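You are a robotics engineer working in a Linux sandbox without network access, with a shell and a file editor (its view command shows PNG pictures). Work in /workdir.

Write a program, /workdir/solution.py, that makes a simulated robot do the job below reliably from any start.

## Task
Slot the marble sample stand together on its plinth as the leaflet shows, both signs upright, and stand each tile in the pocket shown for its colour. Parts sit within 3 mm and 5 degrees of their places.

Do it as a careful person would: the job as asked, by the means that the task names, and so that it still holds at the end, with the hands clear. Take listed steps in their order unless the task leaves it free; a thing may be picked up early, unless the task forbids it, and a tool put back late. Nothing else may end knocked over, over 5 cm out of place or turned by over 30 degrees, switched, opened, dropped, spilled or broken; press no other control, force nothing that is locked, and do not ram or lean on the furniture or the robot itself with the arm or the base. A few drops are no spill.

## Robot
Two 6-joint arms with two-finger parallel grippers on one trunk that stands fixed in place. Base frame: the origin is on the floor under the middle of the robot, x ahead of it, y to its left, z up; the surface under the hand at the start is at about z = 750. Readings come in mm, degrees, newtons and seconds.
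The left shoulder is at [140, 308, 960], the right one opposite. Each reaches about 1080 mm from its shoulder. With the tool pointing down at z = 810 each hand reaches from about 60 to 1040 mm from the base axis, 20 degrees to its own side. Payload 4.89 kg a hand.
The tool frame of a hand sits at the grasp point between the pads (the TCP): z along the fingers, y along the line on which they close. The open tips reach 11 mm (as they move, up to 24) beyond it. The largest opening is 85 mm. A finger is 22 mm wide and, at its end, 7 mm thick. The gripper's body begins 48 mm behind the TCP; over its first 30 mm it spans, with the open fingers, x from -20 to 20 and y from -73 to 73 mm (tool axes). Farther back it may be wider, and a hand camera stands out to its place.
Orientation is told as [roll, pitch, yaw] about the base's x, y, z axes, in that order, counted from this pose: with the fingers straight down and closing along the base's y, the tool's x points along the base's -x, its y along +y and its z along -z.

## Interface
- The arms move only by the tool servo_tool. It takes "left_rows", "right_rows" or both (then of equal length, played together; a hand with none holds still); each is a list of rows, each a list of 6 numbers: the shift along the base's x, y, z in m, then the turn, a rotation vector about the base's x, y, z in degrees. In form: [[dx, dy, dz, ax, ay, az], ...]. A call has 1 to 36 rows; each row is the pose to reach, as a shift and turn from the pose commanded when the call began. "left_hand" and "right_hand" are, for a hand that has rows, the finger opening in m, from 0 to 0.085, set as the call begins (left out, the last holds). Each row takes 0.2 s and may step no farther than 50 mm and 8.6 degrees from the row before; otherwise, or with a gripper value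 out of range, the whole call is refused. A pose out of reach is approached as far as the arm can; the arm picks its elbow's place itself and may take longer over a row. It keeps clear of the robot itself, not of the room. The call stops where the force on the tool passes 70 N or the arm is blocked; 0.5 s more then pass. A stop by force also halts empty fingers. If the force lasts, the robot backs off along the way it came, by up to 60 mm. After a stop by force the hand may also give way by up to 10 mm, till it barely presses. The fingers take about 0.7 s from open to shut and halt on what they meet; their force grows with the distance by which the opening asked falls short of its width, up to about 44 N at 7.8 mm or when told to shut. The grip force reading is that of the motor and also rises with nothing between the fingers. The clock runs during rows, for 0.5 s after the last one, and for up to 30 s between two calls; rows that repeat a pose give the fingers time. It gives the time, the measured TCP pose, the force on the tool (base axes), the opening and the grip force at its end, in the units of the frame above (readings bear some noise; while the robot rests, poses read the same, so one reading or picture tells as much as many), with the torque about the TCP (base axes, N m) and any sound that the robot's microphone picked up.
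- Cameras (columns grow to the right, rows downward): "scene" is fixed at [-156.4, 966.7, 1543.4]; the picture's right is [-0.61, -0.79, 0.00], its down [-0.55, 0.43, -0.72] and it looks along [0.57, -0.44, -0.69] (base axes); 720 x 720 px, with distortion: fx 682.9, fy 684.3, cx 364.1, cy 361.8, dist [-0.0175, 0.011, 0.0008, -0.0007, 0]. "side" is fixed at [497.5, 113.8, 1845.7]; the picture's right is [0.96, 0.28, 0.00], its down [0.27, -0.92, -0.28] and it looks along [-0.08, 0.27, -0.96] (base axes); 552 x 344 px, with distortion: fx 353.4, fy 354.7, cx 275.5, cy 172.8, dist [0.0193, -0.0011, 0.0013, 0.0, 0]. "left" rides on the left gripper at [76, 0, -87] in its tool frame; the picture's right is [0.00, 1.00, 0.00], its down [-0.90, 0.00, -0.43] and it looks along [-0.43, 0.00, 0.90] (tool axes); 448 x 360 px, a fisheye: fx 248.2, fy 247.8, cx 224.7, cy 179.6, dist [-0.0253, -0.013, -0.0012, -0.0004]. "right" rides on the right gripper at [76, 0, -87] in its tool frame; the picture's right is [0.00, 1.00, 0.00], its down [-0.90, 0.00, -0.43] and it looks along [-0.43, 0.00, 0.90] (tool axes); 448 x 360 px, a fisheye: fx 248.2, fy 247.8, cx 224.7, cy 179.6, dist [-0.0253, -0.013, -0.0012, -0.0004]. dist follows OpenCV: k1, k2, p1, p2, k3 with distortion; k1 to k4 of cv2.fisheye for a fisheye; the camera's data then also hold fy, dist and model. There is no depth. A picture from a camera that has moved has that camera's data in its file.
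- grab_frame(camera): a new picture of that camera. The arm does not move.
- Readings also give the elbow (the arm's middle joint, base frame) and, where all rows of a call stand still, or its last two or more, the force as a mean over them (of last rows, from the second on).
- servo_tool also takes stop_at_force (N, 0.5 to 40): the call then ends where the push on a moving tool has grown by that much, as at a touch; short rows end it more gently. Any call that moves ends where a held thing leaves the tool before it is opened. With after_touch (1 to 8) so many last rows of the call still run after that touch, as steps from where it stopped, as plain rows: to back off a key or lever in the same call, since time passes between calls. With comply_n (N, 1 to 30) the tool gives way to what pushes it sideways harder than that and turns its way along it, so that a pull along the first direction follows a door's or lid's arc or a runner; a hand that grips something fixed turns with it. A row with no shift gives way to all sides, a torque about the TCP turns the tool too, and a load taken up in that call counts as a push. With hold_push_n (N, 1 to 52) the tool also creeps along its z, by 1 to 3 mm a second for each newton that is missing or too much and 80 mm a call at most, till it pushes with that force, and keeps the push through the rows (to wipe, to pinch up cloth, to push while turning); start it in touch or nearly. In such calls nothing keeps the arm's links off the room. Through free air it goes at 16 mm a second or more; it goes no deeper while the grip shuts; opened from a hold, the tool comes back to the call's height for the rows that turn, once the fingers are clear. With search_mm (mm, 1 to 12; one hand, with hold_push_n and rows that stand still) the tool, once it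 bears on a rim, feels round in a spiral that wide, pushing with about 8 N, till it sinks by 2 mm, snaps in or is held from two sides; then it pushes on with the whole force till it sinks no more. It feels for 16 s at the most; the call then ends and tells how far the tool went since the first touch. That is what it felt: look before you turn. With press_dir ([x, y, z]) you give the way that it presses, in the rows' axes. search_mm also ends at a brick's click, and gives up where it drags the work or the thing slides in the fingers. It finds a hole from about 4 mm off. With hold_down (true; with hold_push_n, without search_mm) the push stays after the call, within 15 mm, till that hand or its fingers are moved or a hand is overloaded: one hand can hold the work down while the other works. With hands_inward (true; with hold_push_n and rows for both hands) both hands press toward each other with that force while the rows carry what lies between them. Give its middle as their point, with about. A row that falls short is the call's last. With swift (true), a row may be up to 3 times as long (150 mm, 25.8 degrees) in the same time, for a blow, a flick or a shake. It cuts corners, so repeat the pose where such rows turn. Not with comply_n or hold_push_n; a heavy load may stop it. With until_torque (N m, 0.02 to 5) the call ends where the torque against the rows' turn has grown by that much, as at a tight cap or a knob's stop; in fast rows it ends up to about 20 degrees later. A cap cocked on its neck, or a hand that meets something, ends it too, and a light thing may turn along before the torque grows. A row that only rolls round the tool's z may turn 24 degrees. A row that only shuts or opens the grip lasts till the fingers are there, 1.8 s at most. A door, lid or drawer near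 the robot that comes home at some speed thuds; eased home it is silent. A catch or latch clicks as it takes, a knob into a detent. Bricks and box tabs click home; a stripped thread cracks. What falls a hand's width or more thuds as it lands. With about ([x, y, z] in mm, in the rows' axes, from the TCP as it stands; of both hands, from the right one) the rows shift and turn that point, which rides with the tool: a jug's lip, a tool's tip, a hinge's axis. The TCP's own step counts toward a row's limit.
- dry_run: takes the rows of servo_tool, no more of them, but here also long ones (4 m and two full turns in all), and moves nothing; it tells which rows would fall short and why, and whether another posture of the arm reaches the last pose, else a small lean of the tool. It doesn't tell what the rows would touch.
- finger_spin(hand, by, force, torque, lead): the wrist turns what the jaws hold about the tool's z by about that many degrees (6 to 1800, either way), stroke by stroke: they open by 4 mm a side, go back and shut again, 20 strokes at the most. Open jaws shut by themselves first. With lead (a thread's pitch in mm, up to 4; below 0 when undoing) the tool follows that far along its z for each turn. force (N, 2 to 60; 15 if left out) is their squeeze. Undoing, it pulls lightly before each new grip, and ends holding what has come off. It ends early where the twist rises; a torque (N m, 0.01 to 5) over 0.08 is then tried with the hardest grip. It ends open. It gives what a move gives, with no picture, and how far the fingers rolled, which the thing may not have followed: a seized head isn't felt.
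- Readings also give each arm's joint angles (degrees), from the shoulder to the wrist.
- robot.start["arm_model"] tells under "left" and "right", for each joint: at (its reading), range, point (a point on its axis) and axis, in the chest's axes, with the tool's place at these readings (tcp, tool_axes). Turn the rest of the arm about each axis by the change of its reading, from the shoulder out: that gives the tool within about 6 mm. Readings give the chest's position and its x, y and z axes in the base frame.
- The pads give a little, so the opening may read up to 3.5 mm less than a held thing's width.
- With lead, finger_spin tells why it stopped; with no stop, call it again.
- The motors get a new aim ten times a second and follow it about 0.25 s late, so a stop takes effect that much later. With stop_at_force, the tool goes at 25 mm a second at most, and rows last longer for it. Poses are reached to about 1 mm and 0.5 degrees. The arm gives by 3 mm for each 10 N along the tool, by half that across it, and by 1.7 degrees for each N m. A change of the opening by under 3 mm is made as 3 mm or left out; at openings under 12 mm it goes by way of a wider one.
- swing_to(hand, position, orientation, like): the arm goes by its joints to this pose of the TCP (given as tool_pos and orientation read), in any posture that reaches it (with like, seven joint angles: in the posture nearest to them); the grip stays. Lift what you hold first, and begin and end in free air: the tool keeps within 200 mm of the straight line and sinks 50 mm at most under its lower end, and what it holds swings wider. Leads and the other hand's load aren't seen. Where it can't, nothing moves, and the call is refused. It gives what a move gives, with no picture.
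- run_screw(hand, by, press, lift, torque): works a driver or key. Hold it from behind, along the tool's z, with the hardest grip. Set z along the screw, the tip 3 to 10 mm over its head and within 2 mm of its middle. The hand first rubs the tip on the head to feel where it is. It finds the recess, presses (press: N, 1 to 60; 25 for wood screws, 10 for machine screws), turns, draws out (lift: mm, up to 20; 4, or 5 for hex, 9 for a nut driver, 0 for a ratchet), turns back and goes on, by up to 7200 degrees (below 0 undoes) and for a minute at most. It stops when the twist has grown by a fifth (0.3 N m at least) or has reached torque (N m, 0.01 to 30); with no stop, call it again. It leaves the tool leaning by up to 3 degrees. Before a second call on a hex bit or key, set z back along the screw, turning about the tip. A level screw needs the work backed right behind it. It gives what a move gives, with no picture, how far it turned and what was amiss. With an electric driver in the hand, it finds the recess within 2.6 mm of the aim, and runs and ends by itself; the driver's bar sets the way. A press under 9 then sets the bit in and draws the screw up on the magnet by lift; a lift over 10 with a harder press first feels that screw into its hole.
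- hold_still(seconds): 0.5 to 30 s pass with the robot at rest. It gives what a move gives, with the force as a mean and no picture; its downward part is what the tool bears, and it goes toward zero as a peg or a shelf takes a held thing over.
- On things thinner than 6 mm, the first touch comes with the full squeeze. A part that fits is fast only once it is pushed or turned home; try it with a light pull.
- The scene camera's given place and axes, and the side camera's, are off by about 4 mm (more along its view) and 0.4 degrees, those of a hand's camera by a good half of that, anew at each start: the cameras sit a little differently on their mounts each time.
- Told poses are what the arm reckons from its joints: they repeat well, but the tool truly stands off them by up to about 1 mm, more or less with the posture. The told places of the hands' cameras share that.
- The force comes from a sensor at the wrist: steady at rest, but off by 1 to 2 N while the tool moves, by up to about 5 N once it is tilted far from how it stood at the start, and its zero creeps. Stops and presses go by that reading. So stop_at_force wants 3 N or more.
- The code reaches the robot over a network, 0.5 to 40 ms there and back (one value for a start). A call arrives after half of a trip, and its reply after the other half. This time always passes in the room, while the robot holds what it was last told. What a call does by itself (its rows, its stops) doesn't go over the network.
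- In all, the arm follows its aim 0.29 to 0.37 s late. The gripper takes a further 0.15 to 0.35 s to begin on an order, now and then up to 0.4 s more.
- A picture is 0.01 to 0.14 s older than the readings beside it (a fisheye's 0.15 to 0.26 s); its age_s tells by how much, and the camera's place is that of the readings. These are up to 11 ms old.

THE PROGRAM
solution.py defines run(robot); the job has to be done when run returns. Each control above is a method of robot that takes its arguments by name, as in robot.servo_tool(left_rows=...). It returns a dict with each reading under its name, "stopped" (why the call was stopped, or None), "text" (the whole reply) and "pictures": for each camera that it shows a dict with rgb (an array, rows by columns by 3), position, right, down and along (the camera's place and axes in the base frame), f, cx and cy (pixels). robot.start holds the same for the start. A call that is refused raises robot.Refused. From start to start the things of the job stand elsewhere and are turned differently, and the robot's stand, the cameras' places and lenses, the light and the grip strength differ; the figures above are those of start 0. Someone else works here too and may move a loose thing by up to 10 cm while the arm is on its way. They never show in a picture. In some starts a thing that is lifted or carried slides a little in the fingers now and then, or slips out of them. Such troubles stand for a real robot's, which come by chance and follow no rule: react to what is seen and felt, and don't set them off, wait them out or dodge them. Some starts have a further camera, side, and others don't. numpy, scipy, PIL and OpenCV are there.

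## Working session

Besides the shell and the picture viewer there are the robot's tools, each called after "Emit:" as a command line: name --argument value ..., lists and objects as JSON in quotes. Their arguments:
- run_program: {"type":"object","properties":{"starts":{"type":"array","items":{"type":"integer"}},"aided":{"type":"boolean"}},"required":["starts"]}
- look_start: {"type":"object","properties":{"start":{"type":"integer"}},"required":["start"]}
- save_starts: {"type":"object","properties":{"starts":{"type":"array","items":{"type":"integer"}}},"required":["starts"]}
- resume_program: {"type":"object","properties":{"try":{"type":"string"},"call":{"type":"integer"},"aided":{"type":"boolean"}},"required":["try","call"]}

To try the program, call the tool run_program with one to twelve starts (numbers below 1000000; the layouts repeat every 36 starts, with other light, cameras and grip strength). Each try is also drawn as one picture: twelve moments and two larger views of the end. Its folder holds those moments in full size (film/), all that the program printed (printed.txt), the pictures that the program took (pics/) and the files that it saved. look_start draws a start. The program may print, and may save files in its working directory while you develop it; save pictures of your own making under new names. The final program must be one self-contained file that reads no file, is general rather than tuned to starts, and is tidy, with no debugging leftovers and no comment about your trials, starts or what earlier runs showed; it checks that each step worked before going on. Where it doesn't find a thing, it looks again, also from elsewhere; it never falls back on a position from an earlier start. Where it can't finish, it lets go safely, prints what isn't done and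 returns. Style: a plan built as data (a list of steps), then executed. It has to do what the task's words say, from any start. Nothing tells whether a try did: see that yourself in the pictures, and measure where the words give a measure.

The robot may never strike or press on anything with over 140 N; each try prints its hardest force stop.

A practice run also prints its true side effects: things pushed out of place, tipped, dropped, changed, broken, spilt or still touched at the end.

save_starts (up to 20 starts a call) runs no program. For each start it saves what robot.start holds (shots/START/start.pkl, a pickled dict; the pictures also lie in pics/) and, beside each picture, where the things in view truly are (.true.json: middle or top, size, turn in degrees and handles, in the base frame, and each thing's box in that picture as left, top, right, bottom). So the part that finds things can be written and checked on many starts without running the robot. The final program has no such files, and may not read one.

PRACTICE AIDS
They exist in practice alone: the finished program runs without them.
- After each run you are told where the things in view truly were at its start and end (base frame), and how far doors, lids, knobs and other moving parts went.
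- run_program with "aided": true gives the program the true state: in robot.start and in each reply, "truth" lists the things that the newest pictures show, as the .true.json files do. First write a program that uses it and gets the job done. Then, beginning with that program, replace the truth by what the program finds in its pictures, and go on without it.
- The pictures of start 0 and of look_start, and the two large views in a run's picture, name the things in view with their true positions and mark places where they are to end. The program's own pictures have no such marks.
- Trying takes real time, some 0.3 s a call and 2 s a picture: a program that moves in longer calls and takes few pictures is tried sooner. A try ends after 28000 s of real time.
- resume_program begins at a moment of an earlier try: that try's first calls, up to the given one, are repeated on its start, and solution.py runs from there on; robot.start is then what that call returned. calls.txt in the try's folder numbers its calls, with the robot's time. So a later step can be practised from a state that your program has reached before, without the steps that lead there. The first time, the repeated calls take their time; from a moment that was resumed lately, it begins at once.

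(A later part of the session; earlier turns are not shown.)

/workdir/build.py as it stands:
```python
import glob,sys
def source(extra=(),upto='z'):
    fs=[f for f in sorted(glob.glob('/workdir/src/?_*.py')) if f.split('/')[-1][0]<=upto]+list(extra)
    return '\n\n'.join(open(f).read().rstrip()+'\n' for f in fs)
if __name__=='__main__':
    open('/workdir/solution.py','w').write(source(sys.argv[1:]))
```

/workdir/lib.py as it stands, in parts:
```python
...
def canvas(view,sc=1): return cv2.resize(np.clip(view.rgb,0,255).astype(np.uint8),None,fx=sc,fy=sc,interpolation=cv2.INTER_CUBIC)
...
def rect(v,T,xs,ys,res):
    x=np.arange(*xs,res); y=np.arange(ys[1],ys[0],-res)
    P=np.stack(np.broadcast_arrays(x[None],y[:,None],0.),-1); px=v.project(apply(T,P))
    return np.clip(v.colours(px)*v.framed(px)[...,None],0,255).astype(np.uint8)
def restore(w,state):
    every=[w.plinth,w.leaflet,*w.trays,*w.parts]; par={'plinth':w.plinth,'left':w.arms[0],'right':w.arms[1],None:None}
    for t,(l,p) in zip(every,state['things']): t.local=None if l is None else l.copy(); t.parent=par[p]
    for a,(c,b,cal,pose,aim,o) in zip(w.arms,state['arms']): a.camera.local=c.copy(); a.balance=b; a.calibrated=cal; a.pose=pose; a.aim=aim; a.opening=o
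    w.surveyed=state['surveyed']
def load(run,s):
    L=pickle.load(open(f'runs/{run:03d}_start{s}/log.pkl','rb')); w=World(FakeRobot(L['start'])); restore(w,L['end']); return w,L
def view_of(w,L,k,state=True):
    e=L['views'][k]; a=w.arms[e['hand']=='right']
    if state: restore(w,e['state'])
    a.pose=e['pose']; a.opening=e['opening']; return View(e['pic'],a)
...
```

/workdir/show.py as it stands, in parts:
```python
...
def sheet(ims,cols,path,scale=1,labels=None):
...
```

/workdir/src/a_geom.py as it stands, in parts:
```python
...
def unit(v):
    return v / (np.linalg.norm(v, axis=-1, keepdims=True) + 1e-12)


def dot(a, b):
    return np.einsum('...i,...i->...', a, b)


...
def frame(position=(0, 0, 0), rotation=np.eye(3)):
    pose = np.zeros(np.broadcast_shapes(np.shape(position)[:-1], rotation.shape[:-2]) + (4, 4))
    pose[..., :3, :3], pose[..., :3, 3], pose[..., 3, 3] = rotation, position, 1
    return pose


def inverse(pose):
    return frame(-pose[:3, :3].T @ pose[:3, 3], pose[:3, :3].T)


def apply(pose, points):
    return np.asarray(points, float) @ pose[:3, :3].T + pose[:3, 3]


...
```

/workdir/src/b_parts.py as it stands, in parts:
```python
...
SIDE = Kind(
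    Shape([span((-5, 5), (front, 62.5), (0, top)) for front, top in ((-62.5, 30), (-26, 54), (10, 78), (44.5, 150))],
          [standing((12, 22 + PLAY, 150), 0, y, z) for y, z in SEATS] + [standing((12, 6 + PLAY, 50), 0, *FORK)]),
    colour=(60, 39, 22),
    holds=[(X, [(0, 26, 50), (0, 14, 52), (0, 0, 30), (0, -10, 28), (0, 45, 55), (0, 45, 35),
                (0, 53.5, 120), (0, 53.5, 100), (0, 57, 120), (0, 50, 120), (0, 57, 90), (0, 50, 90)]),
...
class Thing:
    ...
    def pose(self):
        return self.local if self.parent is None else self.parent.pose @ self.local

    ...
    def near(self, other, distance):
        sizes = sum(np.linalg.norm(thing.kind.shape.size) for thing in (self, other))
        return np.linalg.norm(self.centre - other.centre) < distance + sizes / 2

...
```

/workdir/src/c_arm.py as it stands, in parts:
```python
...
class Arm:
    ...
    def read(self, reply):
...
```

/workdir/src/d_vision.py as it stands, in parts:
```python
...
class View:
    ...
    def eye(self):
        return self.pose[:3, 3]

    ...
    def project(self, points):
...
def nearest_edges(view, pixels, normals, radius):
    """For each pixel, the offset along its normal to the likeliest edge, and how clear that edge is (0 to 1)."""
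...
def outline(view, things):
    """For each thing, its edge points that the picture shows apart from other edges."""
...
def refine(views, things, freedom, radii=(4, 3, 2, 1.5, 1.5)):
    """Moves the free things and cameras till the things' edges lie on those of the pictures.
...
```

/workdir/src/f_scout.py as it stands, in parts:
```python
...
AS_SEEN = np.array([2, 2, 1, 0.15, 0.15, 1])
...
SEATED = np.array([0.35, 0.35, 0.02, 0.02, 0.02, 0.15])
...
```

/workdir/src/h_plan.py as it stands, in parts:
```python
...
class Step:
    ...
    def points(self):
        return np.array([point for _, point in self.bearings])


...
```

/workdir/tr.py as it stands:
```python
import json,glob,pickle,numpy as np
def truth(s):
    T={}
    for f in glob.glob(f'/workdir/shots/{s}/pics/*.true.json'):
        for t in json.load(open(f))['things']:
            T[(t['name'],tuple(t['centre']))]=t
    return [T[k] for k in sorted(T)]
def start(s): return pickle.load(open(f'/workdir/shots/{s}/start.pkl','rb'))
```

View /workdir/v/a.png

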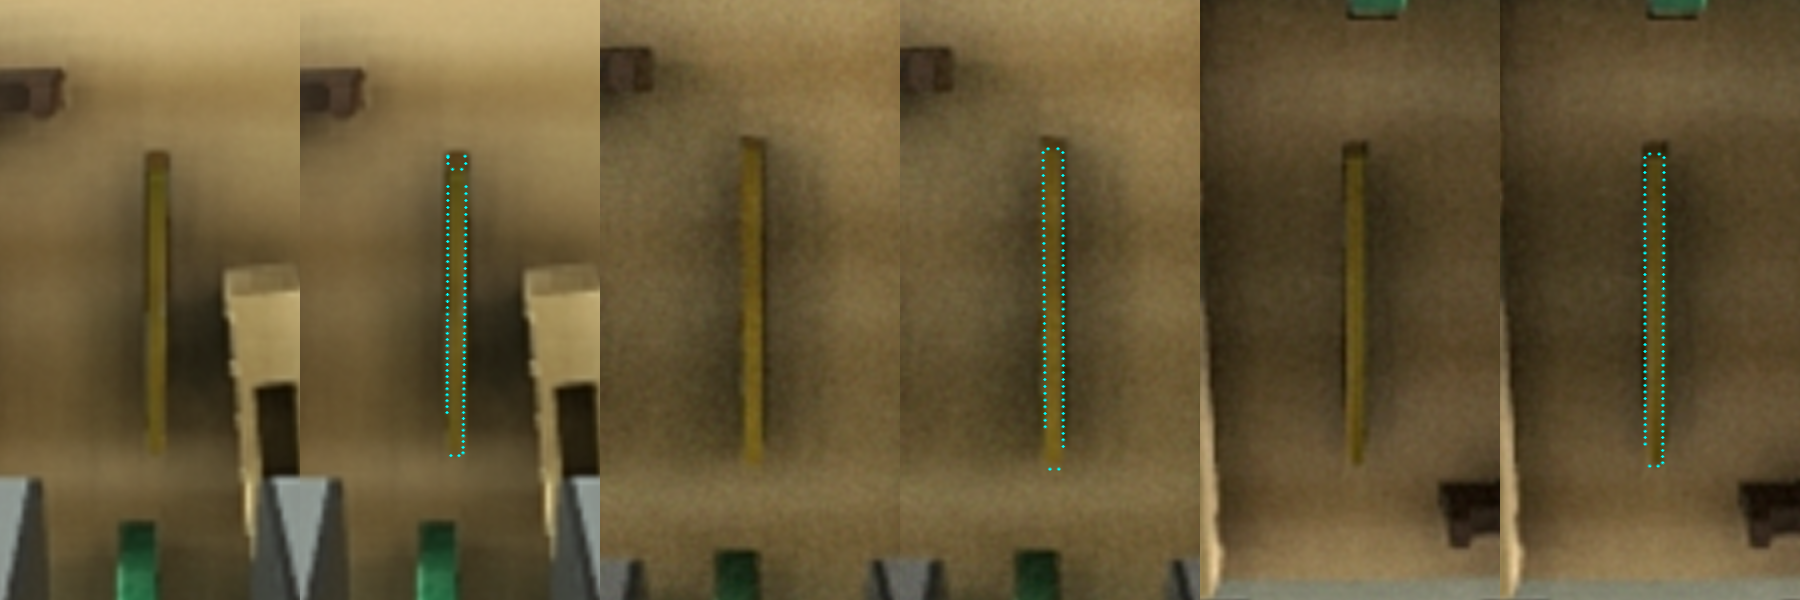

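```bash
cd /workdir; cat > ed.py <<'E'
def sub(path,a,b,n=1):
    path=path if '/' in path or path.endswith('.py') else __import__('glob').glob(f'/workdir/src/{path}_*.py')[0]
    s=open(path).read(); assert s.count(a)>=1,(path,a); assert n==0 or s.count(a)==1,('many',path,a); open(path,'w').write(s.replace(a,b))
E
python - <<'E'
from ed import sub
sub('f',"[other for other in self.world.things if other.near(thing, 150)]","[other for other in self.world.things if other is not thing and other.near(thing, 150)]")
E
python build.py dev_log.py dev_run.py
```

```text
(no output)
```

Emit:
run_program --starts '[17,1]'

```text
start 17: the program ran to its end; ended at 339 s after 220 calls; force stops 0; side effects: ms rail1 is still touched; picture: runs/011_start17/film.png
truly, at the start (base frame, mm): slate plinth middle [508.0, 505.0, 760.0], turned -86.0 degrees; stepped side middle [538.0, 888.0, 829.0], turned -91.0 degrees; stepped side middle [509.0, 99.0, 829.0], turned -91.0 degrees; sample rail middle [357.0, 790.0, 774.0], turned -91.0 degrees; white marble tile middle [548.0, 273.0, 784.0], turned -91.0 degrees; pink marble tile middle [483.0, 808.0, 784.0], turned -91.0 degrees; yellow marble tile middle [486.0, 180.0, 784.0], turned -91.0 degrees; sample rail middle [414.0, 789.0, 774.0], turned -91.0 degrees; red marble tile middle [552.0, 713.0, 784.0], turned -91.0 degrees; green marble tile middle [428.0, 276.0, 784.0], turned -91.0 degrees; blue marble tile middle [553.0, 808.0, 784.0], turned -91.0 degrees; sample rail middle [376.0, 277.0, 774.0], turned 96.0 degrees; orange marble tile middle [546.0, 178.0, 784.0], turned -91.0 degrees; purple marble tile middle [488.0, 275.0, 784.0], turned -91.0 degrees; black marble tile middle [482.0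, 713.0, 784.0], turned -91.0 degrees; header sign middle [611.0, 197.0, 779.0], turned -91.0 degrees
truly, at the end (base frame, mm): slate plinth middle [508.0, 505.0, 760.0], turned -86.0 degrees; stepped side middle [506.0, 613.0, 833.0], turned -86.0 degrees; stepped side middle [522.0, 397.0, 833.0], turned -86.0 degrees; sample rail middle [357.0, 790.0, 774.0], turned -91.0 degrees; white marble tile middle [548.0, 273.0, 784.0], turned -91.0 degrees; pink marble tile middle [483.0, 808.0, 784.0], turned -91.0 degrees; yellow marble tile middle [486.0, 180.0, 784.0], turned -91.0 degrees; sample rail middle [470.0, 502.0, 809.0], turned 94.0 degrees; red marble tile middle [552.0, 713.0, 784.0], turned -91.0 degrees; green marble tile middle [428.0, 276.0, 784.0], turned -91.0 degrees; blue marble tile middle [553.0, 808.0, 784.0], turned -91.0 degrees; sample rail middle [376.0, 277.0, 774.0], turned 96.0 degrees; orange marble tile middle [546.0, 178.0, 784.0], turned -91.0 degrees; purple marble tile middle [488.0, 275.0, 784.0], turned -91.0 degrees; black marble tile middle [482.0, 713.0, 784.0], turned -91.0 degrees; header sign middle [611.0, 197.0, 779.0], turned -91.0 degrees
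missing [] views 8 t 53.9
the front rail: the front rail has slid in the fingers
the front rail: the front rail has slid in the fingers
the front rail: the front rail has slid in the fingers
the front rail: the front rail has slid in the fingers
the front rail: the front rail has slid in the fingers
the front rail: the front rail has slid in the fingers
the front rail: the front rail has slid in the fingers
the front rail: the front rail has slid in the fingers
the front rail: the front rail has slid in the fingers
the front rail: the front rail has slid in the fingers
Traceback (most recent call last):
  File "solution.py", line 1726, in run
    f.fit(step)
    ~~~~~^^^^^^
  File "solution.py", line 1653, in fit
    raise Trouble(f'{step.label} could not be fitted')
<run_path>.Trouble: the front rail could not be fitted

start 1: the program ran to its end; ended at 288 s after 186 calls; force stops 0; side effects: ms cheek0 is still touched; picture: runs/011_start1/film.png
truly, at the start (base frame, mm): slate plinth middle [750.0, -103.0, 760.0], turned -133.0 degrees; stepped side middle [1033.0, 171.0, 829.0], turned -134.0 degrees; stepped side middle [466.0, -378.0, 829.0], turned -137.0 degrees; sample rail middle [834.0, 223.0, 774.0], turned -134.0 degrees; white marble tile middle [618.0, -284.0, 784.0], turned -137.0 degrees; pink marble tile middle [938.0, 151.0, 784.0], turned -134.0 degrees; yellow marble tile middle [507.0, -305.0, 784.0], turned -137.0 degrees; sample rail middle [906.0, 211.0, 774.0], turned 54.0 degrees; red marble tile middle [924.0, 34.0, 784.0], turned -134.0 degrees; green marble tile middle [536.0, -196.0, 784.0], turned -137.0 degrees; blue marble tile middle [989.0, 103.0, 784.0], turned -134.0 degrees; sample rail middle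 [391.0, -221.0, 774.0], turned -138.0 degrees; orange marble tile middle [548.0, -349.0, 784.0], turned -137.0 degrees; purple marble tile middle [577.0, -240.0, 784.0], turned -137.0 degrees; black marble tile middle [873.0, 82.0, 784.0], turned -134.0 degrees; header sign middle [607.0, -383.0, 779.0], turned -137.0 degrees
truly, at the end (base frame, mm): slate plinth middle [750.0, -103.0, 760.0], turned -133.0 degrees; stepped side middle [680.0, -185.0, 851.0], turned -133.0 degrees; stepped side middle [827.0, -28.0, 833.0], turned -133.0 degrees; sample rail middle [834.0, 223.0, 774.0], turned -134.0 degrees; white marble tile middle [618.0, -284.0, 784.0], turned -137.0 degrees; pink marble tile middle [938.0, 151.0, 784.0], turned -134.0 degrees; yellow marble tile middle [507.0, -305.0, 784.0], turned -137.0 degrees; sample rail middle [906.0, 211.0, 774.0], turned 54.0 degrees; red marble tile middle [924.0, 34.0, 784.0], turned -134.0 degrees; green marble tile middle [536.0, -196.0, 784.0], turned -137.0 degrees; blue marble tile middle [989.0, 103.0, 784.0], turned -134.0 degrees; sample rail middle [391.0, -221.0, 774.0], turned -138.0 degrees; orange marble tile middle [548.0, -349.0, 784.0], turned -137.0 degrees; purple marble tile middle [577.0, -240.0, 784.0], turned -137.0 degrees; black marble tile middle [873.0, 82.0, 784.0], turned -134.0 degrees; header sign middle [607.0, -383.0, 779.0], turned -137.0 degrees
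missing [] views 13 t 84.8
the right side: the right side has slid in the fingers
the right side: the right side has slid in the fingers
the right side: the right side has slid in the fingers
the right side: the right side has slid in the fingers
the right side: the right side has slid in the fingers
the right side: the right side has slid in the fingers
the right side: the right side has slid in the fingers
the right side: the right side has slid in the fingers
the right side: the right side has slid in the fingers
the right side: the right side has slid in the fingers
Traceback (most recent call last):
  File "solution.py", line 1726, in run
    f.fit(step)
    ~~~~~^^^^^^
  File "solution.py", line 1653, in fit
    raise Trouble(f'{step.label} could not be fitted')
<run_path>.Trouble: the right side could not be fitted
```

```bash
cd /workdir; head -62 runs/011_start17/notes.txt | cut -c1-170; echo; sed -n 1,48p runs/011_start1/notes.txt | cut -c1-170
```

```text
[57s #24 v8] the brass plate l final c1.2 w5 drop0 tip (-30.0 0.0 13.0) way (-0.0 -0.0 -1.0)
   [61s #26 v9] confirm 0.72 (-0.8 0.3 -0.0)(-0.1 -0.8 -0.3)
   [62s #28 v10] confirm 0.73 (1.3 -0.4 0.0)(0.1 -1.7 0.1)
   [68s #31 v10] held w4.9 F (0.3 -0.2 -1.6)
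   [75s #34 v11] measure held 0.69/343 (-0.7 0.3 0.5)(-0.1 -1.0 0.3) plinth 0.91/815 (0.1 0.2 -0.6)(0.0 0.0 -0.0)
   [77s #36 v12] measure held 0.56/238 (-0.2 -0.2 0.2)(0.1 -0.1 -0.3) plinth 0.66/511 (0.1 -0.4 0.4)(-0.0 0.0 0.2)
      [80s #38 v12] give 1.2 F (0.1 1.5 3.7) M (-0.7 0.5 -0.1) at (-0.2 0.1 8.0 -0.2 0.3 8.2)
      [85s #39 v12] give 0.1 F (-1.0 2.6 0.4) M (0.2 0.3 -0.8) at (-0.6 -0.2 7.1 -0.6 -0.2 6.9)
      [87s #40 v12] give 2.3 F (-1.2 0.5 6.3) M (-1.9 -0.2 -0.4) at (-0.4 0.2 1.1 -0.4 0.2 1.6)
   [87s #41 v13] measure held 0.74/140 (-0.2 -0.1 0.2)(0.0 -0.1 0.1) plinth 0.70/467 (-0.1 0.0 0.1)(-0.0 -0.0 -0.1)
   [90s #44 v14] seated True 0.59 (-0.8 0.4 0.1)(-0.2 -0.1 0.0) -> (-0.1 0.2 0.0)(-0.0 0.0 -0.0)
[90s #44 v14] the left side l final c0.2 w10 drop0 tip (-0.0 26.0 50.0) way (-0.0 0.1 -1.0)
   [96s #46 v15] confirm 0.71 (1.2 0.9 -1.7)(-0.3 -0.6 0.7)
   [97s #48 v16] confirm 0.77 (-0.4 -0.5 -0.6)(-0.7 -0.3 -1.4)
   [106s #51 v16] held w10.1 F (0.2 -0.1 -1.0)
   [109s #53 v17] measure held 0.77/574 (-0.5 0.2 -0.9)(0.0 0.7 -0.2) plinth 0.82/734 (0.7 0.4 0.3)(0.0 0.0 0.2)
   [111s #55 v18] measure held 0.67/562 (0.3 -0.0 -0.8)(-0.0 0.5 -0.1) plinth 0.71/774 (-0.7 -0.0 -0.1)(-0.0 0.0 0.2)
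      [114s #57 v18] give 0.3 F (0.2 -0.2 0.3) M (-0.2 0.9 -0.3) at (-0.1 0.0 9.1 -0.2 0.0 9.3)
      [114s #57 v18] give 0.3 F (0.2 -0.2 0.3) M (-0.2 0.9 -0.3) at (-0.1 0.0 9.1 -0.2 0.0 9.3)
      [116s #58 v18] give 2.4 F (0.8 -1.5 4.8) M (0.2 3.8 0.1) at (0.0 -0.3 1.8 -0.3 -0.3 0.7)
   [116s #59 v19] measure held 0.71/528 (0.4 -0.0 -0.8)(0.0 -0.2 0.1) plinth 0.83/687 (0.2 0.1 -0.0)(0.0 -0.0 -0.1)
   [121s #62 v20] seated True 0.69 (-0.0 -0.2 -1.0)(-0.2 0.3 0.7) -> (-0.1 0.1 -0.0)(-0.0 -0.0 0.1)
[121s #62 v20] the right side l final c0.2 w10 drop0 tip (0.0 26.0 50.0) way (0.0 0.1 -1.0)
   [125s #64 v21] confirm 0.67 (0.1 0.1 -2.2)(-0.8 0.6 0.3)
   [126s #66 v22] confirm 0.67 (0.1 -0.2 -0.4)(-0.4 -0.1 -0.2)
   [135s #69 v22] held w10.1 F (0.8 0.3 -1.1)
   [138s #71 v23] measure held 0.84/562 (-1.0 0.1 -0.9)(-0.0 1.5 0.1) plinth 0.78/689 (-0.0 -0.3 0.7)(0.1 -0.0 -0.1)
   [139s #73 v24] measure held 0.76/510 (-0.1 0.0 0.2)(-0.0 0.4 -0.1) plinth 0.61/675 (-0.5 0.2 -0.1)(-0.0 -0.0 -0.1)
      [142s #75 v24] give 0.1 F (-0.1 -0.4 0.3) M (0.5 0.1 0.1) at (0.4 0.1 9.4 0.6 0.1 9.4)
      [142s #75 v24] give 0.1 F (-0.1 -0.4 0.3) M (0.5 0.1 0.1) at (0.4 0.1 9.4 0.6 0.1 9.4)
      [145s #76 v24] give 2.0 F (0.8 -0.1 4.4) M (-0.7 2.8 0.3) at (-0.4 -0.5 1.1 -0.2 -0.5 0.1)
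   [145s #77 v25] measure held 0.75/473 (0.1 -0.0 -0.4)(0.1 0.1 -0.2) plinth 0.66/640 (-0.4 -0.3 0.1)(-0.0 -0.0 0.0)
   [150s #80 v26] seated True 0.71 (0.9 -0.2 -1.3)(-1.0 -0.4 -0.8) -> (0.2 0.0 -0.0)(-0.0 0.0 -0.2)
[150s #80 v26] the front rail l final c1.1 w22 drop0 tip (0.0 -0.0 12.5) way (-0.0 0.0 -1.0)
   [155s #82 v27] confirm 0.76 (-0.4 -0.0 0.1)(-0.2 0.4 -0.1)
   [156s #84 v28] confirm 0.77 (0.1 0.1 -0.4)(-0.0 -0.3 -0.0)
   [161s #87 v28] held w22.0 F (0.3 -0.5 -0.9)
   [164s #89 v29] measure held 0.88/1021 (-0.4 0.1 0.5)(-0.0 0.3 0.1) plinth 0.78/631 (0.6 -0.3 0.3)(-0.1 0.1 0.2)
   [165s #91 v30] measure held 0.88/1088 (-0.1 -0.0 -0.0)(0.0 0.1 0.0) plinth 0.80/608 (-0.1 0.4 -0.3)(0.1 -0.1 -0.3)
      [168s #93 v30] give 0.1 F (0.5 -0.3 0.3) M (0.0 0.7 0.0) at (-0.5 -0.5 13.9 -0.5 0.1 19.0)
      [168s #93 v30] give 0.1 F (0.5 -0.3 0.3) M (0.0 0.7 0.0) at (-0.5 -0.5 13.9 -0.5 0.1 19.0)
      [170s #94 v30] give 0.1 F (-0.1 0.1 0.2) M (-0.2 0.1 0.1) at (0.4 -0.4 13.1 0.4 0.2 13.4)
      [170s #94 v30] give 0.1 F (-0.1 0.1 0.2) M (-0.2 0.1 0.1) at (0.4 -0.4 13.1 0.4 0.2 13.4)
      [172s #95 v30] give 0.3 F (-0.7 -0.7 0.2) M (0.8 0.6 1.1) at (0.4 -0.1 4.6 0.2 -0.3 13.2)
      [172s #95 v30] give 0.3 F (-0.7 -0.7 0.2) M (0.8 0.6 1.1) at (0.4 -0.1 4.6 0.2 -0.3 13.2)
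      [173s #96 v30] give 0.2 F (0.4 0.4 0.2) M (-0.6 0.9 0.1) at (0.6 0.1 5.4 0.6 0.3 5.7)
      [173s #96 v30] give 0.2 F (0.4 0.4 0.2) M (-0.6 0.9 0.1) at (0.6 0.1 5.4 0.6 0.3 5.7)
      [175s #97 v30] give 3.8 F (-1.7 -0.8 11.4) M (1.1 1.0 0.2) at (-0.1 0.1 3.3 -0.1 0.3 2.4)
   [175s #98 v31] measure held 0.88/1081 (0.1 0.0 -0.0)(-0.0 -0.1 -0.0) plinth 0.85/679 (0.4 -0.2 -0.1)(0.0 0.0 0.1)
[178s #100 v31] the front rail l final c0.3 w22 drop0 tip (0.3 0.1 13.1) way (-0.0 0.0 -1.0)
   [186s #103 v32] measure held 0.85/938 (-0.1 -0.0 0.1)(0.0 0.0 -0.0) plinth 0.74/600 (-0.9 0.2 -0.2)(-0.1 -0.0 0.1)
   [187s #105 v33] measure held 0.87/1067 (0.0 0.0 0.0)(0.0 -0.0 -0.0) plinth 0.83/650 (0.6 -0.2 0.1)(0.1 0.0 0.1)
      [190s #107 v33] give -0.1 F (0.1 -0.2 -0.2) M (0.2 0.0 -0.1) at (0.1 0.4 19.2 0.0 0.2 13.4)
      [190s #107 v33] give -0.1 F (0.1 -0.2 -0.2) M (0.2 0.0 -0.1) at (0.1 0.4 19.2 0.0 0.2 13.4)
      [192s #108 v33] give -0.0 F (0.1 0.1 0.2) M (-0.3 0.1 0.0) at (-0.6 -0.1 13.1 -0.6 -0.3 12.6)
      [192s #108 v33] give -0.0 F (0.1 0.1 0.2) M (-0.3 0.1 0.0) at (-0.6 -0.1 13.1 -0.6 -0.3 12.6)
      [193s #109 v33] give -0.0 F (0.1 0.0 0.0) M (0.0 0.1 0.0) at (0.0 0.3 13.5 -0.2 -0.3 4.7)
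      [193s #109 v33] give -0.0 F (0.1 0.0 0.0) M (0.0 0.1 0.0) at (0.0 0.3 13.5 -0.2 -0.3 4.7)
      [195s #110 v33] give 0.2 F (0.7 -0.6 0.0) M (0.6 0.7 -0.1) at (0.2 0.2 4.8 0.2 -0.4 5.1)
      [195s #110 v33] give 0.2 F (0.7 -0.6 0.0) M (0.6 0.7 -0.1) at (0.2 0.2 4.8 0.2 -0.4 5.1)
      [197s #111 v33] give 3.7 F (-1.3 -0.5 11.3) M (-1.1 1.5 0.0) at (-0.2 0.4 2.7 -0.2 -0.3 3.4)
   [197s #112 v34] measure held 0.89/1074 (-0.1 0.0 0.0)(0.0 0.1 -0.0) plinth 0.80/689 (-0.4 -0.0 -0.1)(0.0 0.0 -0.0)

[88s #40 v13] the brass plate r final c0.9 w5 drop0 tip (-0.0 0.0 17.0) way (0.0 -0.0 -1.0)
   [94s #43 v14] confirm 0.69 (1.7 0.0 -0.0)(-0.0 0.9 -0.9)
   [96s #45 v15] confirm 0.71 (-0.3 -0.1 0.3)(-0.1 -0.3 0.4)
   [100s #48 v15] held w4.9 F (0.5 0.2 -1.3)
   [104s #50 v16] measure held 0.65/253 (-1.4 0.3 0.8)(-0.2 -1.1 0.2) plinth 0.88/879 (0.0 0.2 -0.1)(-0.0 0.1 0.0)
   [106s #52 v17] measure held 0.75/192 (-0.7 -0.3 0.8)(0.2 1.0 -0.3) plinth 0.76/857 (-0.2 -0.6 -0.1)(-0.0 -0.0 -0.1)
      [109s #54 v17] give -0.2 F (0.0 0.1 -0.8) M (-0.1 0.0 0.2) at (0.3 0.1 7.0 0.3 0.4 7.0)
      [109s #54 v17] give -0.2 F (0.0 0.1 -0.8) M (-0.1 0.0 0.2) at (0.3 0.1 7.0 0.3 0.4 7.0)
      [111s #55 v17] give 1.6 F (-1.4 -1.0 4.3) M (1.7 -1.4 0.3) at (0.0 0.3 1.7 0.0 0.5 1.3)
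   [111s #56 v18] measure held 0.84/42 (0.4 0.0 -0.1)(-0.0 -0.1 -0.0) plinth 0.67/714 (0.2 0.0 0.2)(0.0 -0.1 -0.1)
   [114s #59 v19] seated True 0.67 (-1.1 -0.3 0.6)(-0.1 0.5 0.5) -> (-0.2 -0.2 0.0)(0.0 -0.0 0.1)
[114s #59 v19] the left side r final c0.2 w10 drop0 tip (-0.0 26.0 50.0) way (-0.0 0.1 -1.0)
   [120s #61 v20] confirm 0.65 (-0.1 1.1 -0.8)(0.1 0.2 0.9)
   [121s #63 v21] confirm 0.64 (-0.3 -0.1 -0.2)(-0.2 0.3 -0.3)
   [130s #66 v21] held w10.1 F (-0.6 -0.3 -1.5)
   [134s #68 v22] measure held 0.72/546 (-0.3 0.2 2.7)(-0.0 -1.6 0.0) plinth 0.86/740 (0.6 0.3 -1.2)(0.0 0.1 -0.0)
   [136s #70 v23] measure held 0.64/536 (-0.7 0.0 1.1)(0.2 1.0 -0.3) plinth 0.67/766 (0.2 0.4 0.8)(0.0 0.0 0.2)
      [139s #72 v23] give -0.0 F (0.0 -0.1 -0.2) M (0.5 -0.2 0.0) at (0.1 0.2 9.0 -0.1 0.2 8.9)
      [139s #72 v23] give -0.0 F (0.0 -0.1 -0.2) M (0.5 -0.2 0.0) at (0.1 0.2 9.0 -0.1 0.2 8.9)
      [141s #73 v23] give 1.2 F (1.1 -0.5 3.0) M (0.6 1.4 0.0) at (-0.2 0.5 1.0 -0.5 0.5 0.5)
   [141s #74 v24] measure held 0.65/442 (-0.1 -0.0 0.3)(0.1 0.5 -0.1) plinth 0.66/707 (-0.1 0.5 -0.1)(-0.0 -0.0 0.1)
   [146s #77 v25] seated True 0.63 (0.4 -1.5 -1.4)(-1.2 -0.3 0.1) -> (-0.1 -0.5 -0.0)(0.0 -0.0 0.0)
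[146s #77 v25] the right side l final c1.9 w10 drop0 tip (0.0 0.0 30.0) way (0.0 0.6 -0.8)
   [153s #80 v26] confirm 0.67 (0.9 -0.2 -0.7)(-1.6 -0.3 0.3)
   [155s #82 v27] confirm 0.68 (0.4 -0.5 0.2)(-0.2 -0.4 -0.4)
   [164s #85 v27] held w10.1 F (-1.0 0.9 -2.7)
   [169s #87 v28] measure held 0.66/516 (-1.6 -0.1 0.3)(0.0 -2.9 0.3) plinth 0.76/437 (-0.9 -1.3 0.2)(-0.0 -0.1 0.1)
   [170s #89 v29] measure held 0.70/505 (-0.7 -0.0 0.8)(-0.0 -1.1 -0.0) plinth 0.62/878 (-0.2 -0.1 1.1)(-0.3 -0.1 -0.2)
      [174s #91 v29] give 0.6 F (0.4 -0.7 1.2) M (1.1 1.6 0.1) at (-0.0 0.4 9.2 0.3 0.4 9.6)
      [174s #91 v29] give 0.6 F (0.4 -0.7 1.2) M (1.1 1.6 0.1) at (-0.0 0.4 9.2 0.3 0.4 9.6)
      [176s #92 v29] give 3.6 F (-0.4 -1.4 11.3) M (0.5 1.3 0.0) at (-0.2 0.9 5.3 0.4 0.9 6.6)
   [176s #93 v30] measure held 0.59/449 (0.1 0.0 0.1)(-0.1 0.1 -0.1) plinth 0.59/862 (-0.4 -0.4 -0.2)(0.2 0.0 -0.1)
[179s #95 v30] the right side l final c0.6 w10 drop0 tip (0.0 -3.6 28.8) way (0.0 0.6 -0.8)
   [180s #97 v31] measure held 0.60/483 (-0.1 0.1 0.2)(-0.2 -0.1 0.1) plinth 0.70/948 (0.0 0.2 -0.3)(0.0 0.0 0.1)
   [182s #99 v32] measure held 0.60/482 (0.0 -0.0 -0.1)(-0.1 -0.0 -0.0) plinth 0.66/942 (0.2 0.1 0.0)(0.0 0.0 0.0)
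      [185s #101 v32] give 0.2 F (-0.1 -0.2 0.5) M (0.5 0.1 0.5) at (-0.1 0.4 8.7 -0.2 0.4 8.6)
      [185s #101 v32] give 0.2 F (-0.1 -0.2 0.5) M (0.5 0.1 0.5) at (-0.1 0.4 8.7 -0.2 0.4 8.6)
      [187s #102 v32] give 3.9 F (-0.6 1.9 12.8) M (-0.6 1.6 -0.7) at (-0.2 0.9 5.8 -0.1 0.9 6.5)
   [187s #103 v33] measure held 0.63/435 (-0.2 -0.0 0.2)(-0.1 0.2 -0.0) plinth 0.56/890 (-0.2 0.0 -0.1)(-0.0 -0.1 -0.2)
[191s #105 v33] the right side l final c0.6 w10 drop0 tip (0.2 -3.9 28.9) way (0.0 0.6 -0.8)
   [192s #107 v34] measure held 0.61/463 (-0.0 -0.0 -0.0)(-0.1 0.0 0.0) plinth 0.63/930 (0.1 0.1 -0.1)(0.1 0.0 0.0)
   [193s #109 v35] measure held 0.61/462 (0.0 -0.0 -0.0)(-0.0 0.1 -0.0) plinth 0.70/963 (0.1 -0.2 -0.0)(0.1 0.0 0.1)
      [197s #111 v35] give 0.0 F (-0.4 -0.5 -0.1) M (0.2 -0.4 0.5) at (0.6 -0.2 9.3 0.3 -0.2 9.0)
      [197s #111 v35] give 0.0 F (-0.4 -0.5 -0.1) M (0.2 -0.4 0.5) at (0.6 -0.2 9.3 0.3 -0.2 9.0)
      [199s #112 v35] give 3.6 F (-2.2 0.4 11.9) M (0.6 -0.8 0.7) at (0.4 0.4 5.7 -0.0 0.4 6.4)
   [199s #113 v36] measure held 0.55/458 (0.1 0.0 0.6)(-0.1 1.8 -0.0) plinth 0.64/916 (-0.2 -0.2 -0.0)(-0.1 0.0 0.0)
[202s #115 v36] the right side l final c0.7 w10 drop0 tip (0.3 -3.5 29.8) way (0.0 0.6 -0.8)
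   [204s #117 v37] measure held 0.57/501 (-0.1 0.0 -1.0)(-0.0 -1.0 -0.1) plinth 0.71/951 (0.3 0.1 0.2)(-0.0 -0.0 -0.0)
```

```bash
cd /workdir; tail -7 runs/011_start1/notes.txt | cut -c1-150; cat >> lib.py <<'E'
def after(w,L,k):
    """view k with the world as it was fitted to it (the state stored with the next picture)"""
    restore(w,L['views'][k+1]['state'] if k+1<len(L['views']) else L['end']); return view_of(w,L,k,False)
def overlay(v,things,sc=2):
    im=canvas(v,sc)
    for t,ch in outline(v,things).items():
        for q in (v.project(apply(t.pose,t.kind.shape.points[ch]))+.5)*sc-.5: cv2.circle(im,tuple(np.round(q*16).astype(int)),10,(0,255,255),-1,cv2.LINE_AA,4)
    return im
E
cat > _a.py <<'E'
from lib import *
ims=[]
for s,k in ((1,29),(1,30),(17,30),(17,31)):
    w,L=load(11,s); v=after(w,L,k); ims.append(overlay(v,w.things))
sheet(ims,2,'v/a.png')
E
python _a.py
```

```text
[272s #175 v54] the right side l final c1.2 w10 drop0 tip (0.1 -3.0 26.0) way (-0.0 0.7 -0.7)
   [273s #177 v55] measure held 0.62/462 (-0.4 0.1 0.5)(0.0 0.6 0.0) plinth 0.67/974 (-0.0 -0.0 -0.3)(-0.0 -0.0 0.0)
   [274s #179 v56] measure held 0.65/478 (-0.0 0.1 0.0)(0.0 0.0 -0.1) plinth 0.66/962 (0.0 -0.1 -0.1)(-0.0 -0.0 0.0)
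      [278s #181 v56] give 1.3 F (0.7 -0.5 3.7) M (1.0 0.9 0.0) at (0.3 0.8 10.4 0.3 0.8 10.1)
      [282s #182 v56] give 0.2 F (0.5 0.1 0.3) M (0.3 0.6 -0.2) at (0.3 0.3 9.4 0.3 0.3 9.3)
      [284s #183 v56] give 5.7 F (-1.1 1.6 17.9) M (-1.1 -0.9 -0.2) at (0.3 1.0 8.3 0.2 1.0 10.1)
   [284s #184 v57] measure held 0.49/433 (0.8 -0.1 -0.4)(-0.0 1.0 -0.2) plinth 0.63/948 (-0.2 -0.1 0.7)(0.2 0.2 -0.1)
```

View /workdir/v/a.png

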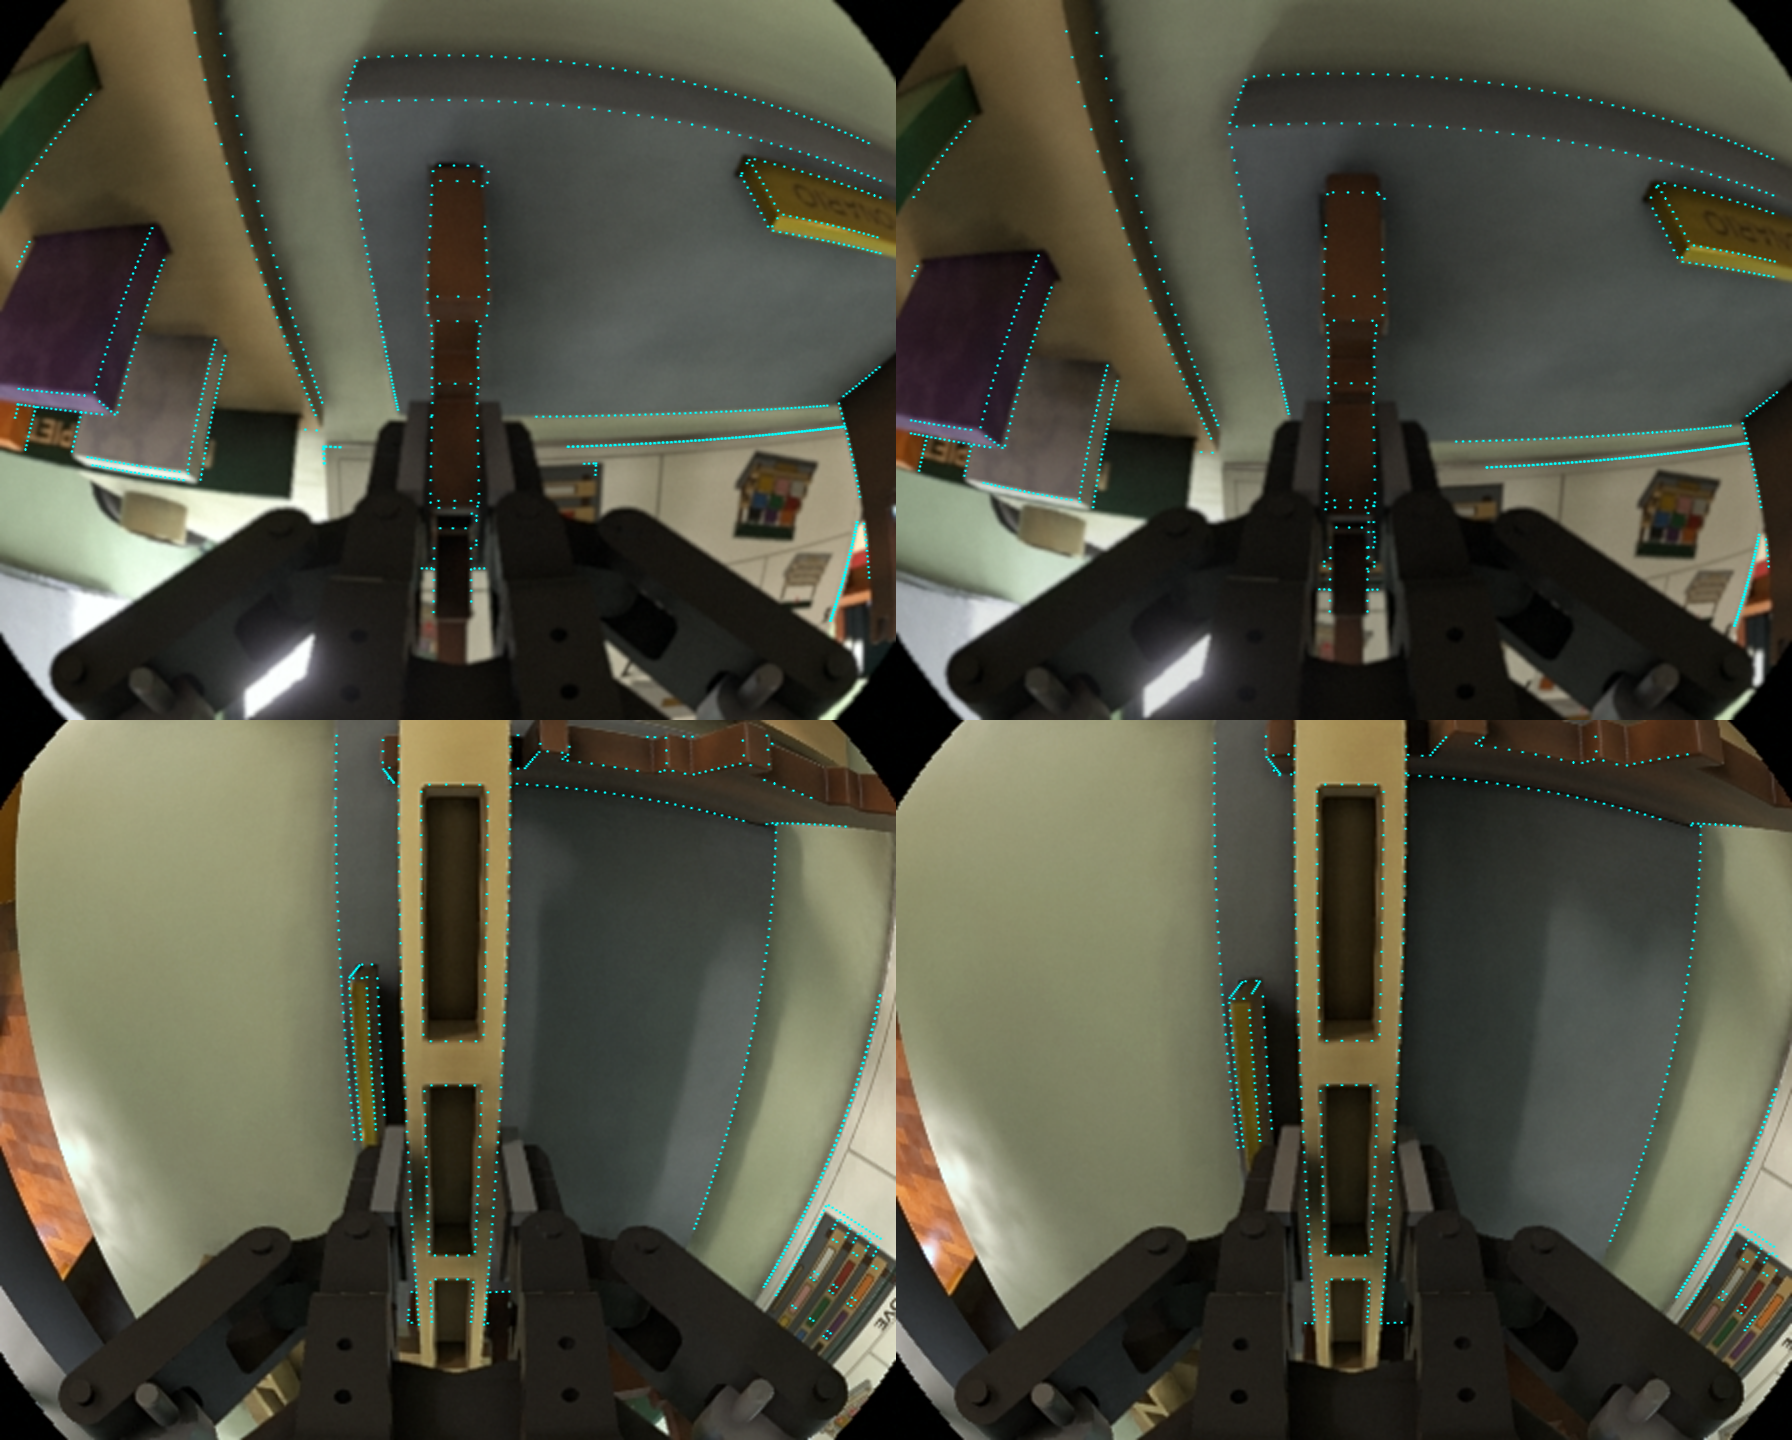

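```bash
cd /workdir; cat > _a.py <<'E'
from lib import *
for s,ks in ((17,(17,18,20,23,24,26)),(1,(22,23,25,28,29))):
    w,L=load(11,s); out=[]
    for k in ks:
        v=after(w,L,k); p=w.parts[0]; l0=p.local.copy()
        r=refine([v],w.things,{p:np.array([.4,.3,3,.05,.05,.3])})[p]; out.append((k,(p.local[:3,3]-l0[:3,3]).round(1),round(r[0],2),round(r[1])))
    print(s,out)
w,L=load(11,17); ims=[]
for k in (23,29):
    v=after(w,L,k); sides=[p for p in w.parts if p.kind is SIDE and p.parent is w.plinth]
    for p in sides[:2]:
        sg=np.sign((inverse(p.pose)@v.pose)[0,3])
        T=p.pose@frame((5*sg,0,0),np.array([Y,Z,X]).T)
        im=rect(v,T,(-70,70),(0,155),.2); im=np.clip((im/255.)**.6*255,0,255).astype(np.uint8)
        P=p.kind.shape.points; P=P[np.abs(P[:,0]-5*sg)<.01]
        for q in P: cv2.circle(im,(int((q[1]+70)/.2),int((155-q[2])/.2)),1,(0,255,255),-1)
        ims.append(im)
sheet(ims,3,'v/a.png')
E
python _a.py
```

```text
17 [(17, array([0. , 0. , 0.7]), np.float64(0.78), 7), (18, array([0. , 0. , 0.4]), np.float64(0.77), 17), (20, array([0., 0., 1.]), np.float64(0.76), 10), (23, array([-0. ,  0. ,  0.6]), np.float64(0.96), 15), (24, array([ 0. , -0. ,  0.4]), np.float64(0.98), 15), (26, array([ 0. , -0. , -0.5]), np.float64(0.89), 8)]
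1 [(22, array([ 0. , -0. ,  0.2]), np.float64(0.97), 73), (23, array([0.1, 0.1, 1.2]), np.float64(0.89), 117), (25, array([ 0. ,  0. , -0.1]), np.float64(0.92), 88), (28, array([0., 0., 0.]), 0.0, 0), (29, array([-0. ,  0. ,  0.2]), np.float64(0.9), 159)]
```

View /workdir/v/a.png

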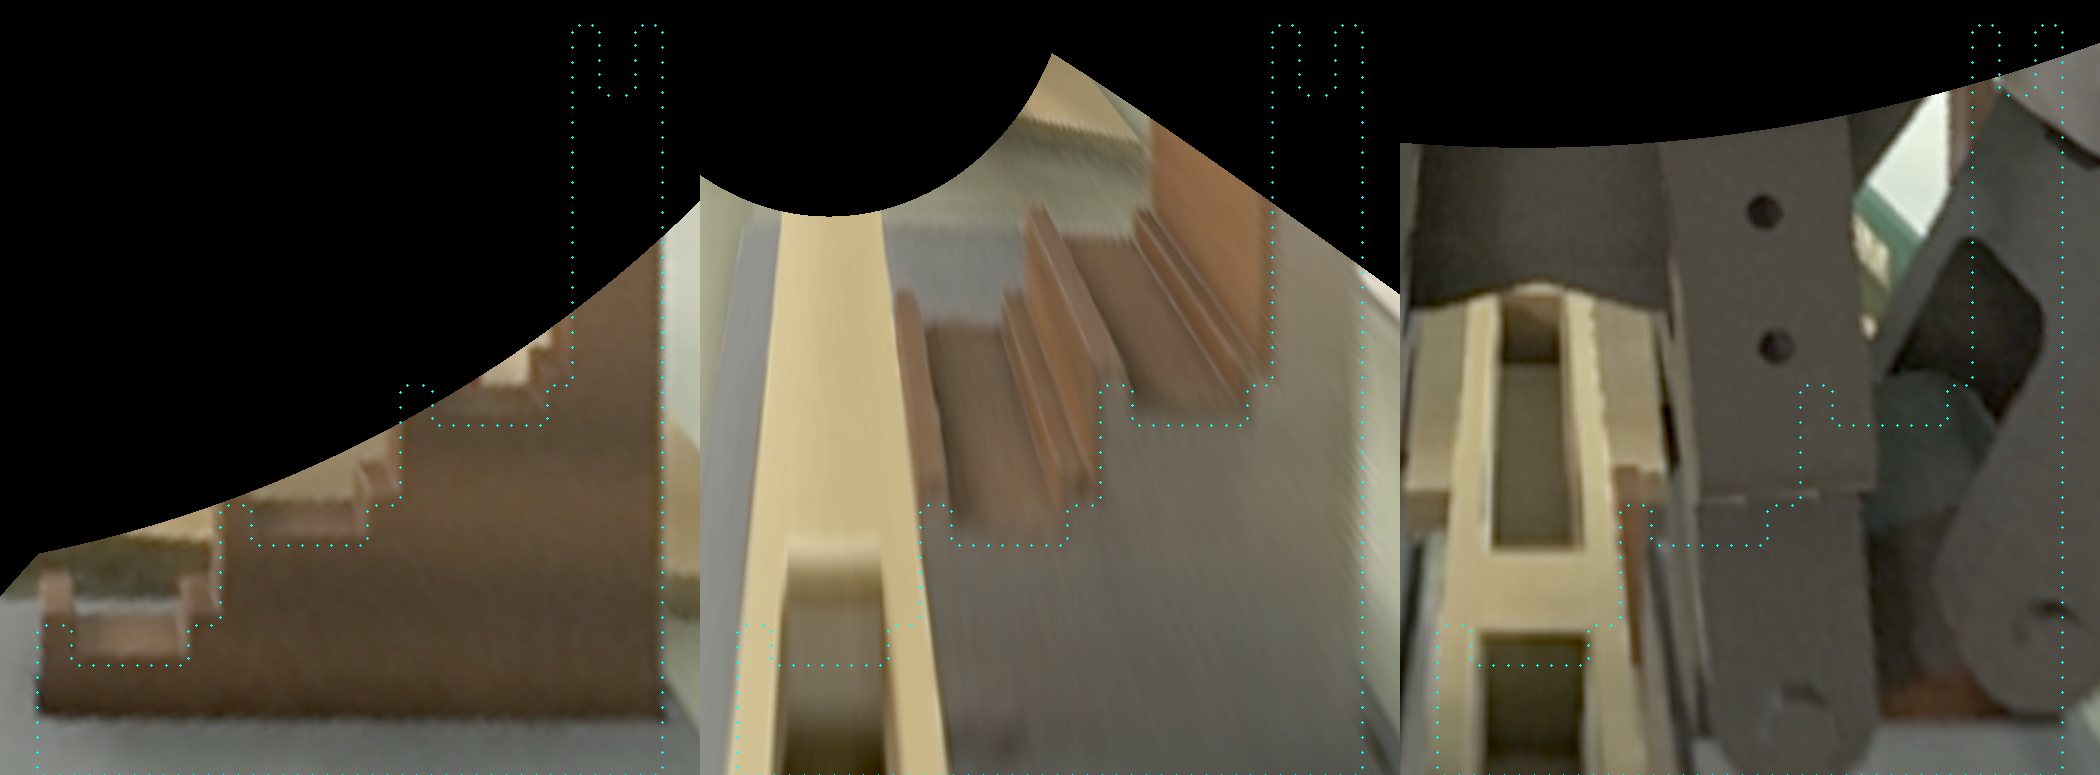

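```bash
cd /workdir; python - <<'E'
from ed import sub
sub('b',"SEATS = [(-44.0, 22.0), (-8.0, 46.0), (28.0, 70.0)]","SEATS = [(-44.0, 24.0), (-8.0, 48.0), (28.0, 72.0)]")
sub('b',"((-62.5, 30), (-26, 54), (10, 78), (44.5, 150))","((-62.5, 32), (-26, 56), (10, 80), (44.5, 150))")
E
cat > planes.py <<'E'
from lib import *
def plane_rows(v,things,t,radius=2.5):
    ch=outline(v,things)[t]; sh=t.kind.shape
    if len(ch)<3: return []
    P=apply(t.pose,sh.points[ch]); px=v.project(P); R=t.pose[:3,:3]
    way=unit(v.project(P+.1*sh.tangents[ch]@R.T)-px); n=way[:,::-1]*(-1,1)
    off,clear=nearest_edges(v,px,n,radius); rows=[]
    for i,c in enumerate(ch):
        r={}
        for nn in sh.normals[c]:
            k=np.abs(nn).argmax(); r[(k,round(sh.points[c][k],1))]=dot((v.project(P[i:i+1]+.1*R[:,k])[0]-px[i])/.1,n[i])
        rows.append((r,off[i],clear[i]))
    return rows
def solve(rows):
    keys=sorted({k for r,_,_ in rows for k in r}); A=np.array([[r.get(k,0) for k in keys] for r,_,_ in rows]); b=np.array([o for _,o,_ in rows]); c=np.array([x for _,_,x in rows]); x=np.zeros(len(keys))
    for it in range(12):
        wt=c/(1+((b-A@x)/(2 if it<4 else .7))**2)**1.5; H=(A.T*wt)@A+np.eye(len(keys))*.3; x=np.linalg.solve(H,(A.T*wt)@b)
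    sd=np.sqrt(np.diag(np.linalg.inv(H)))
    for ax in range(3): print('xyz'[ax],' '.join(f'{k[1]}:{d:+.1f}({e:.1f})' for k,d,e in zip(keys,x,sd) if k[0]==ax))
E
cat > _a.py <<'E'
from planes import *
rows=[]
for s in (17,1):
    w,L=load(11,s)
    for k in range(len(L['views'])):
        v=after(w,L,k)
        for p in w.parts:
            if p.kind is SIDE and p.parent is w.plinth and k<45:
                refine([v],w.things,{w.plinth:AS_SEEN,p:SEATED},(2,1.5,1.5)); rows+=plane_rows(v,w.things,p)
solve(rows)
E
python _a.py
```

```text
x -5.0:+0.1(0.0) 5.0:-0.1(0.0)
y -62.5:+0.2(0.1) -55.6:+0.1(0.2) -32.4:+0.1(0.2) -26.0:+0.3(0.1) -19.6:-0.3(0.1) 3.6:-0.0(0.1) 10.0:+0.2(0.1) 16.4:-0.2(0.2) 39.6:+0.4(0.2) 44.5:+0.3(0.1) 49.9:-0.4(0.5) 57.1:-0.1(0.4) 62.5:+0.1(0.1)
z 24.0:+0.0(0.4) 32.0:-0.8(0.4) 48.0:-0.4(0.2) 56.0:-0.4(0.2) 72.0:-1.5(0.3) 80.0:-0.3(0.2) 136.0:+0.3(0.9) 150.0:+0.1(0.3)
```

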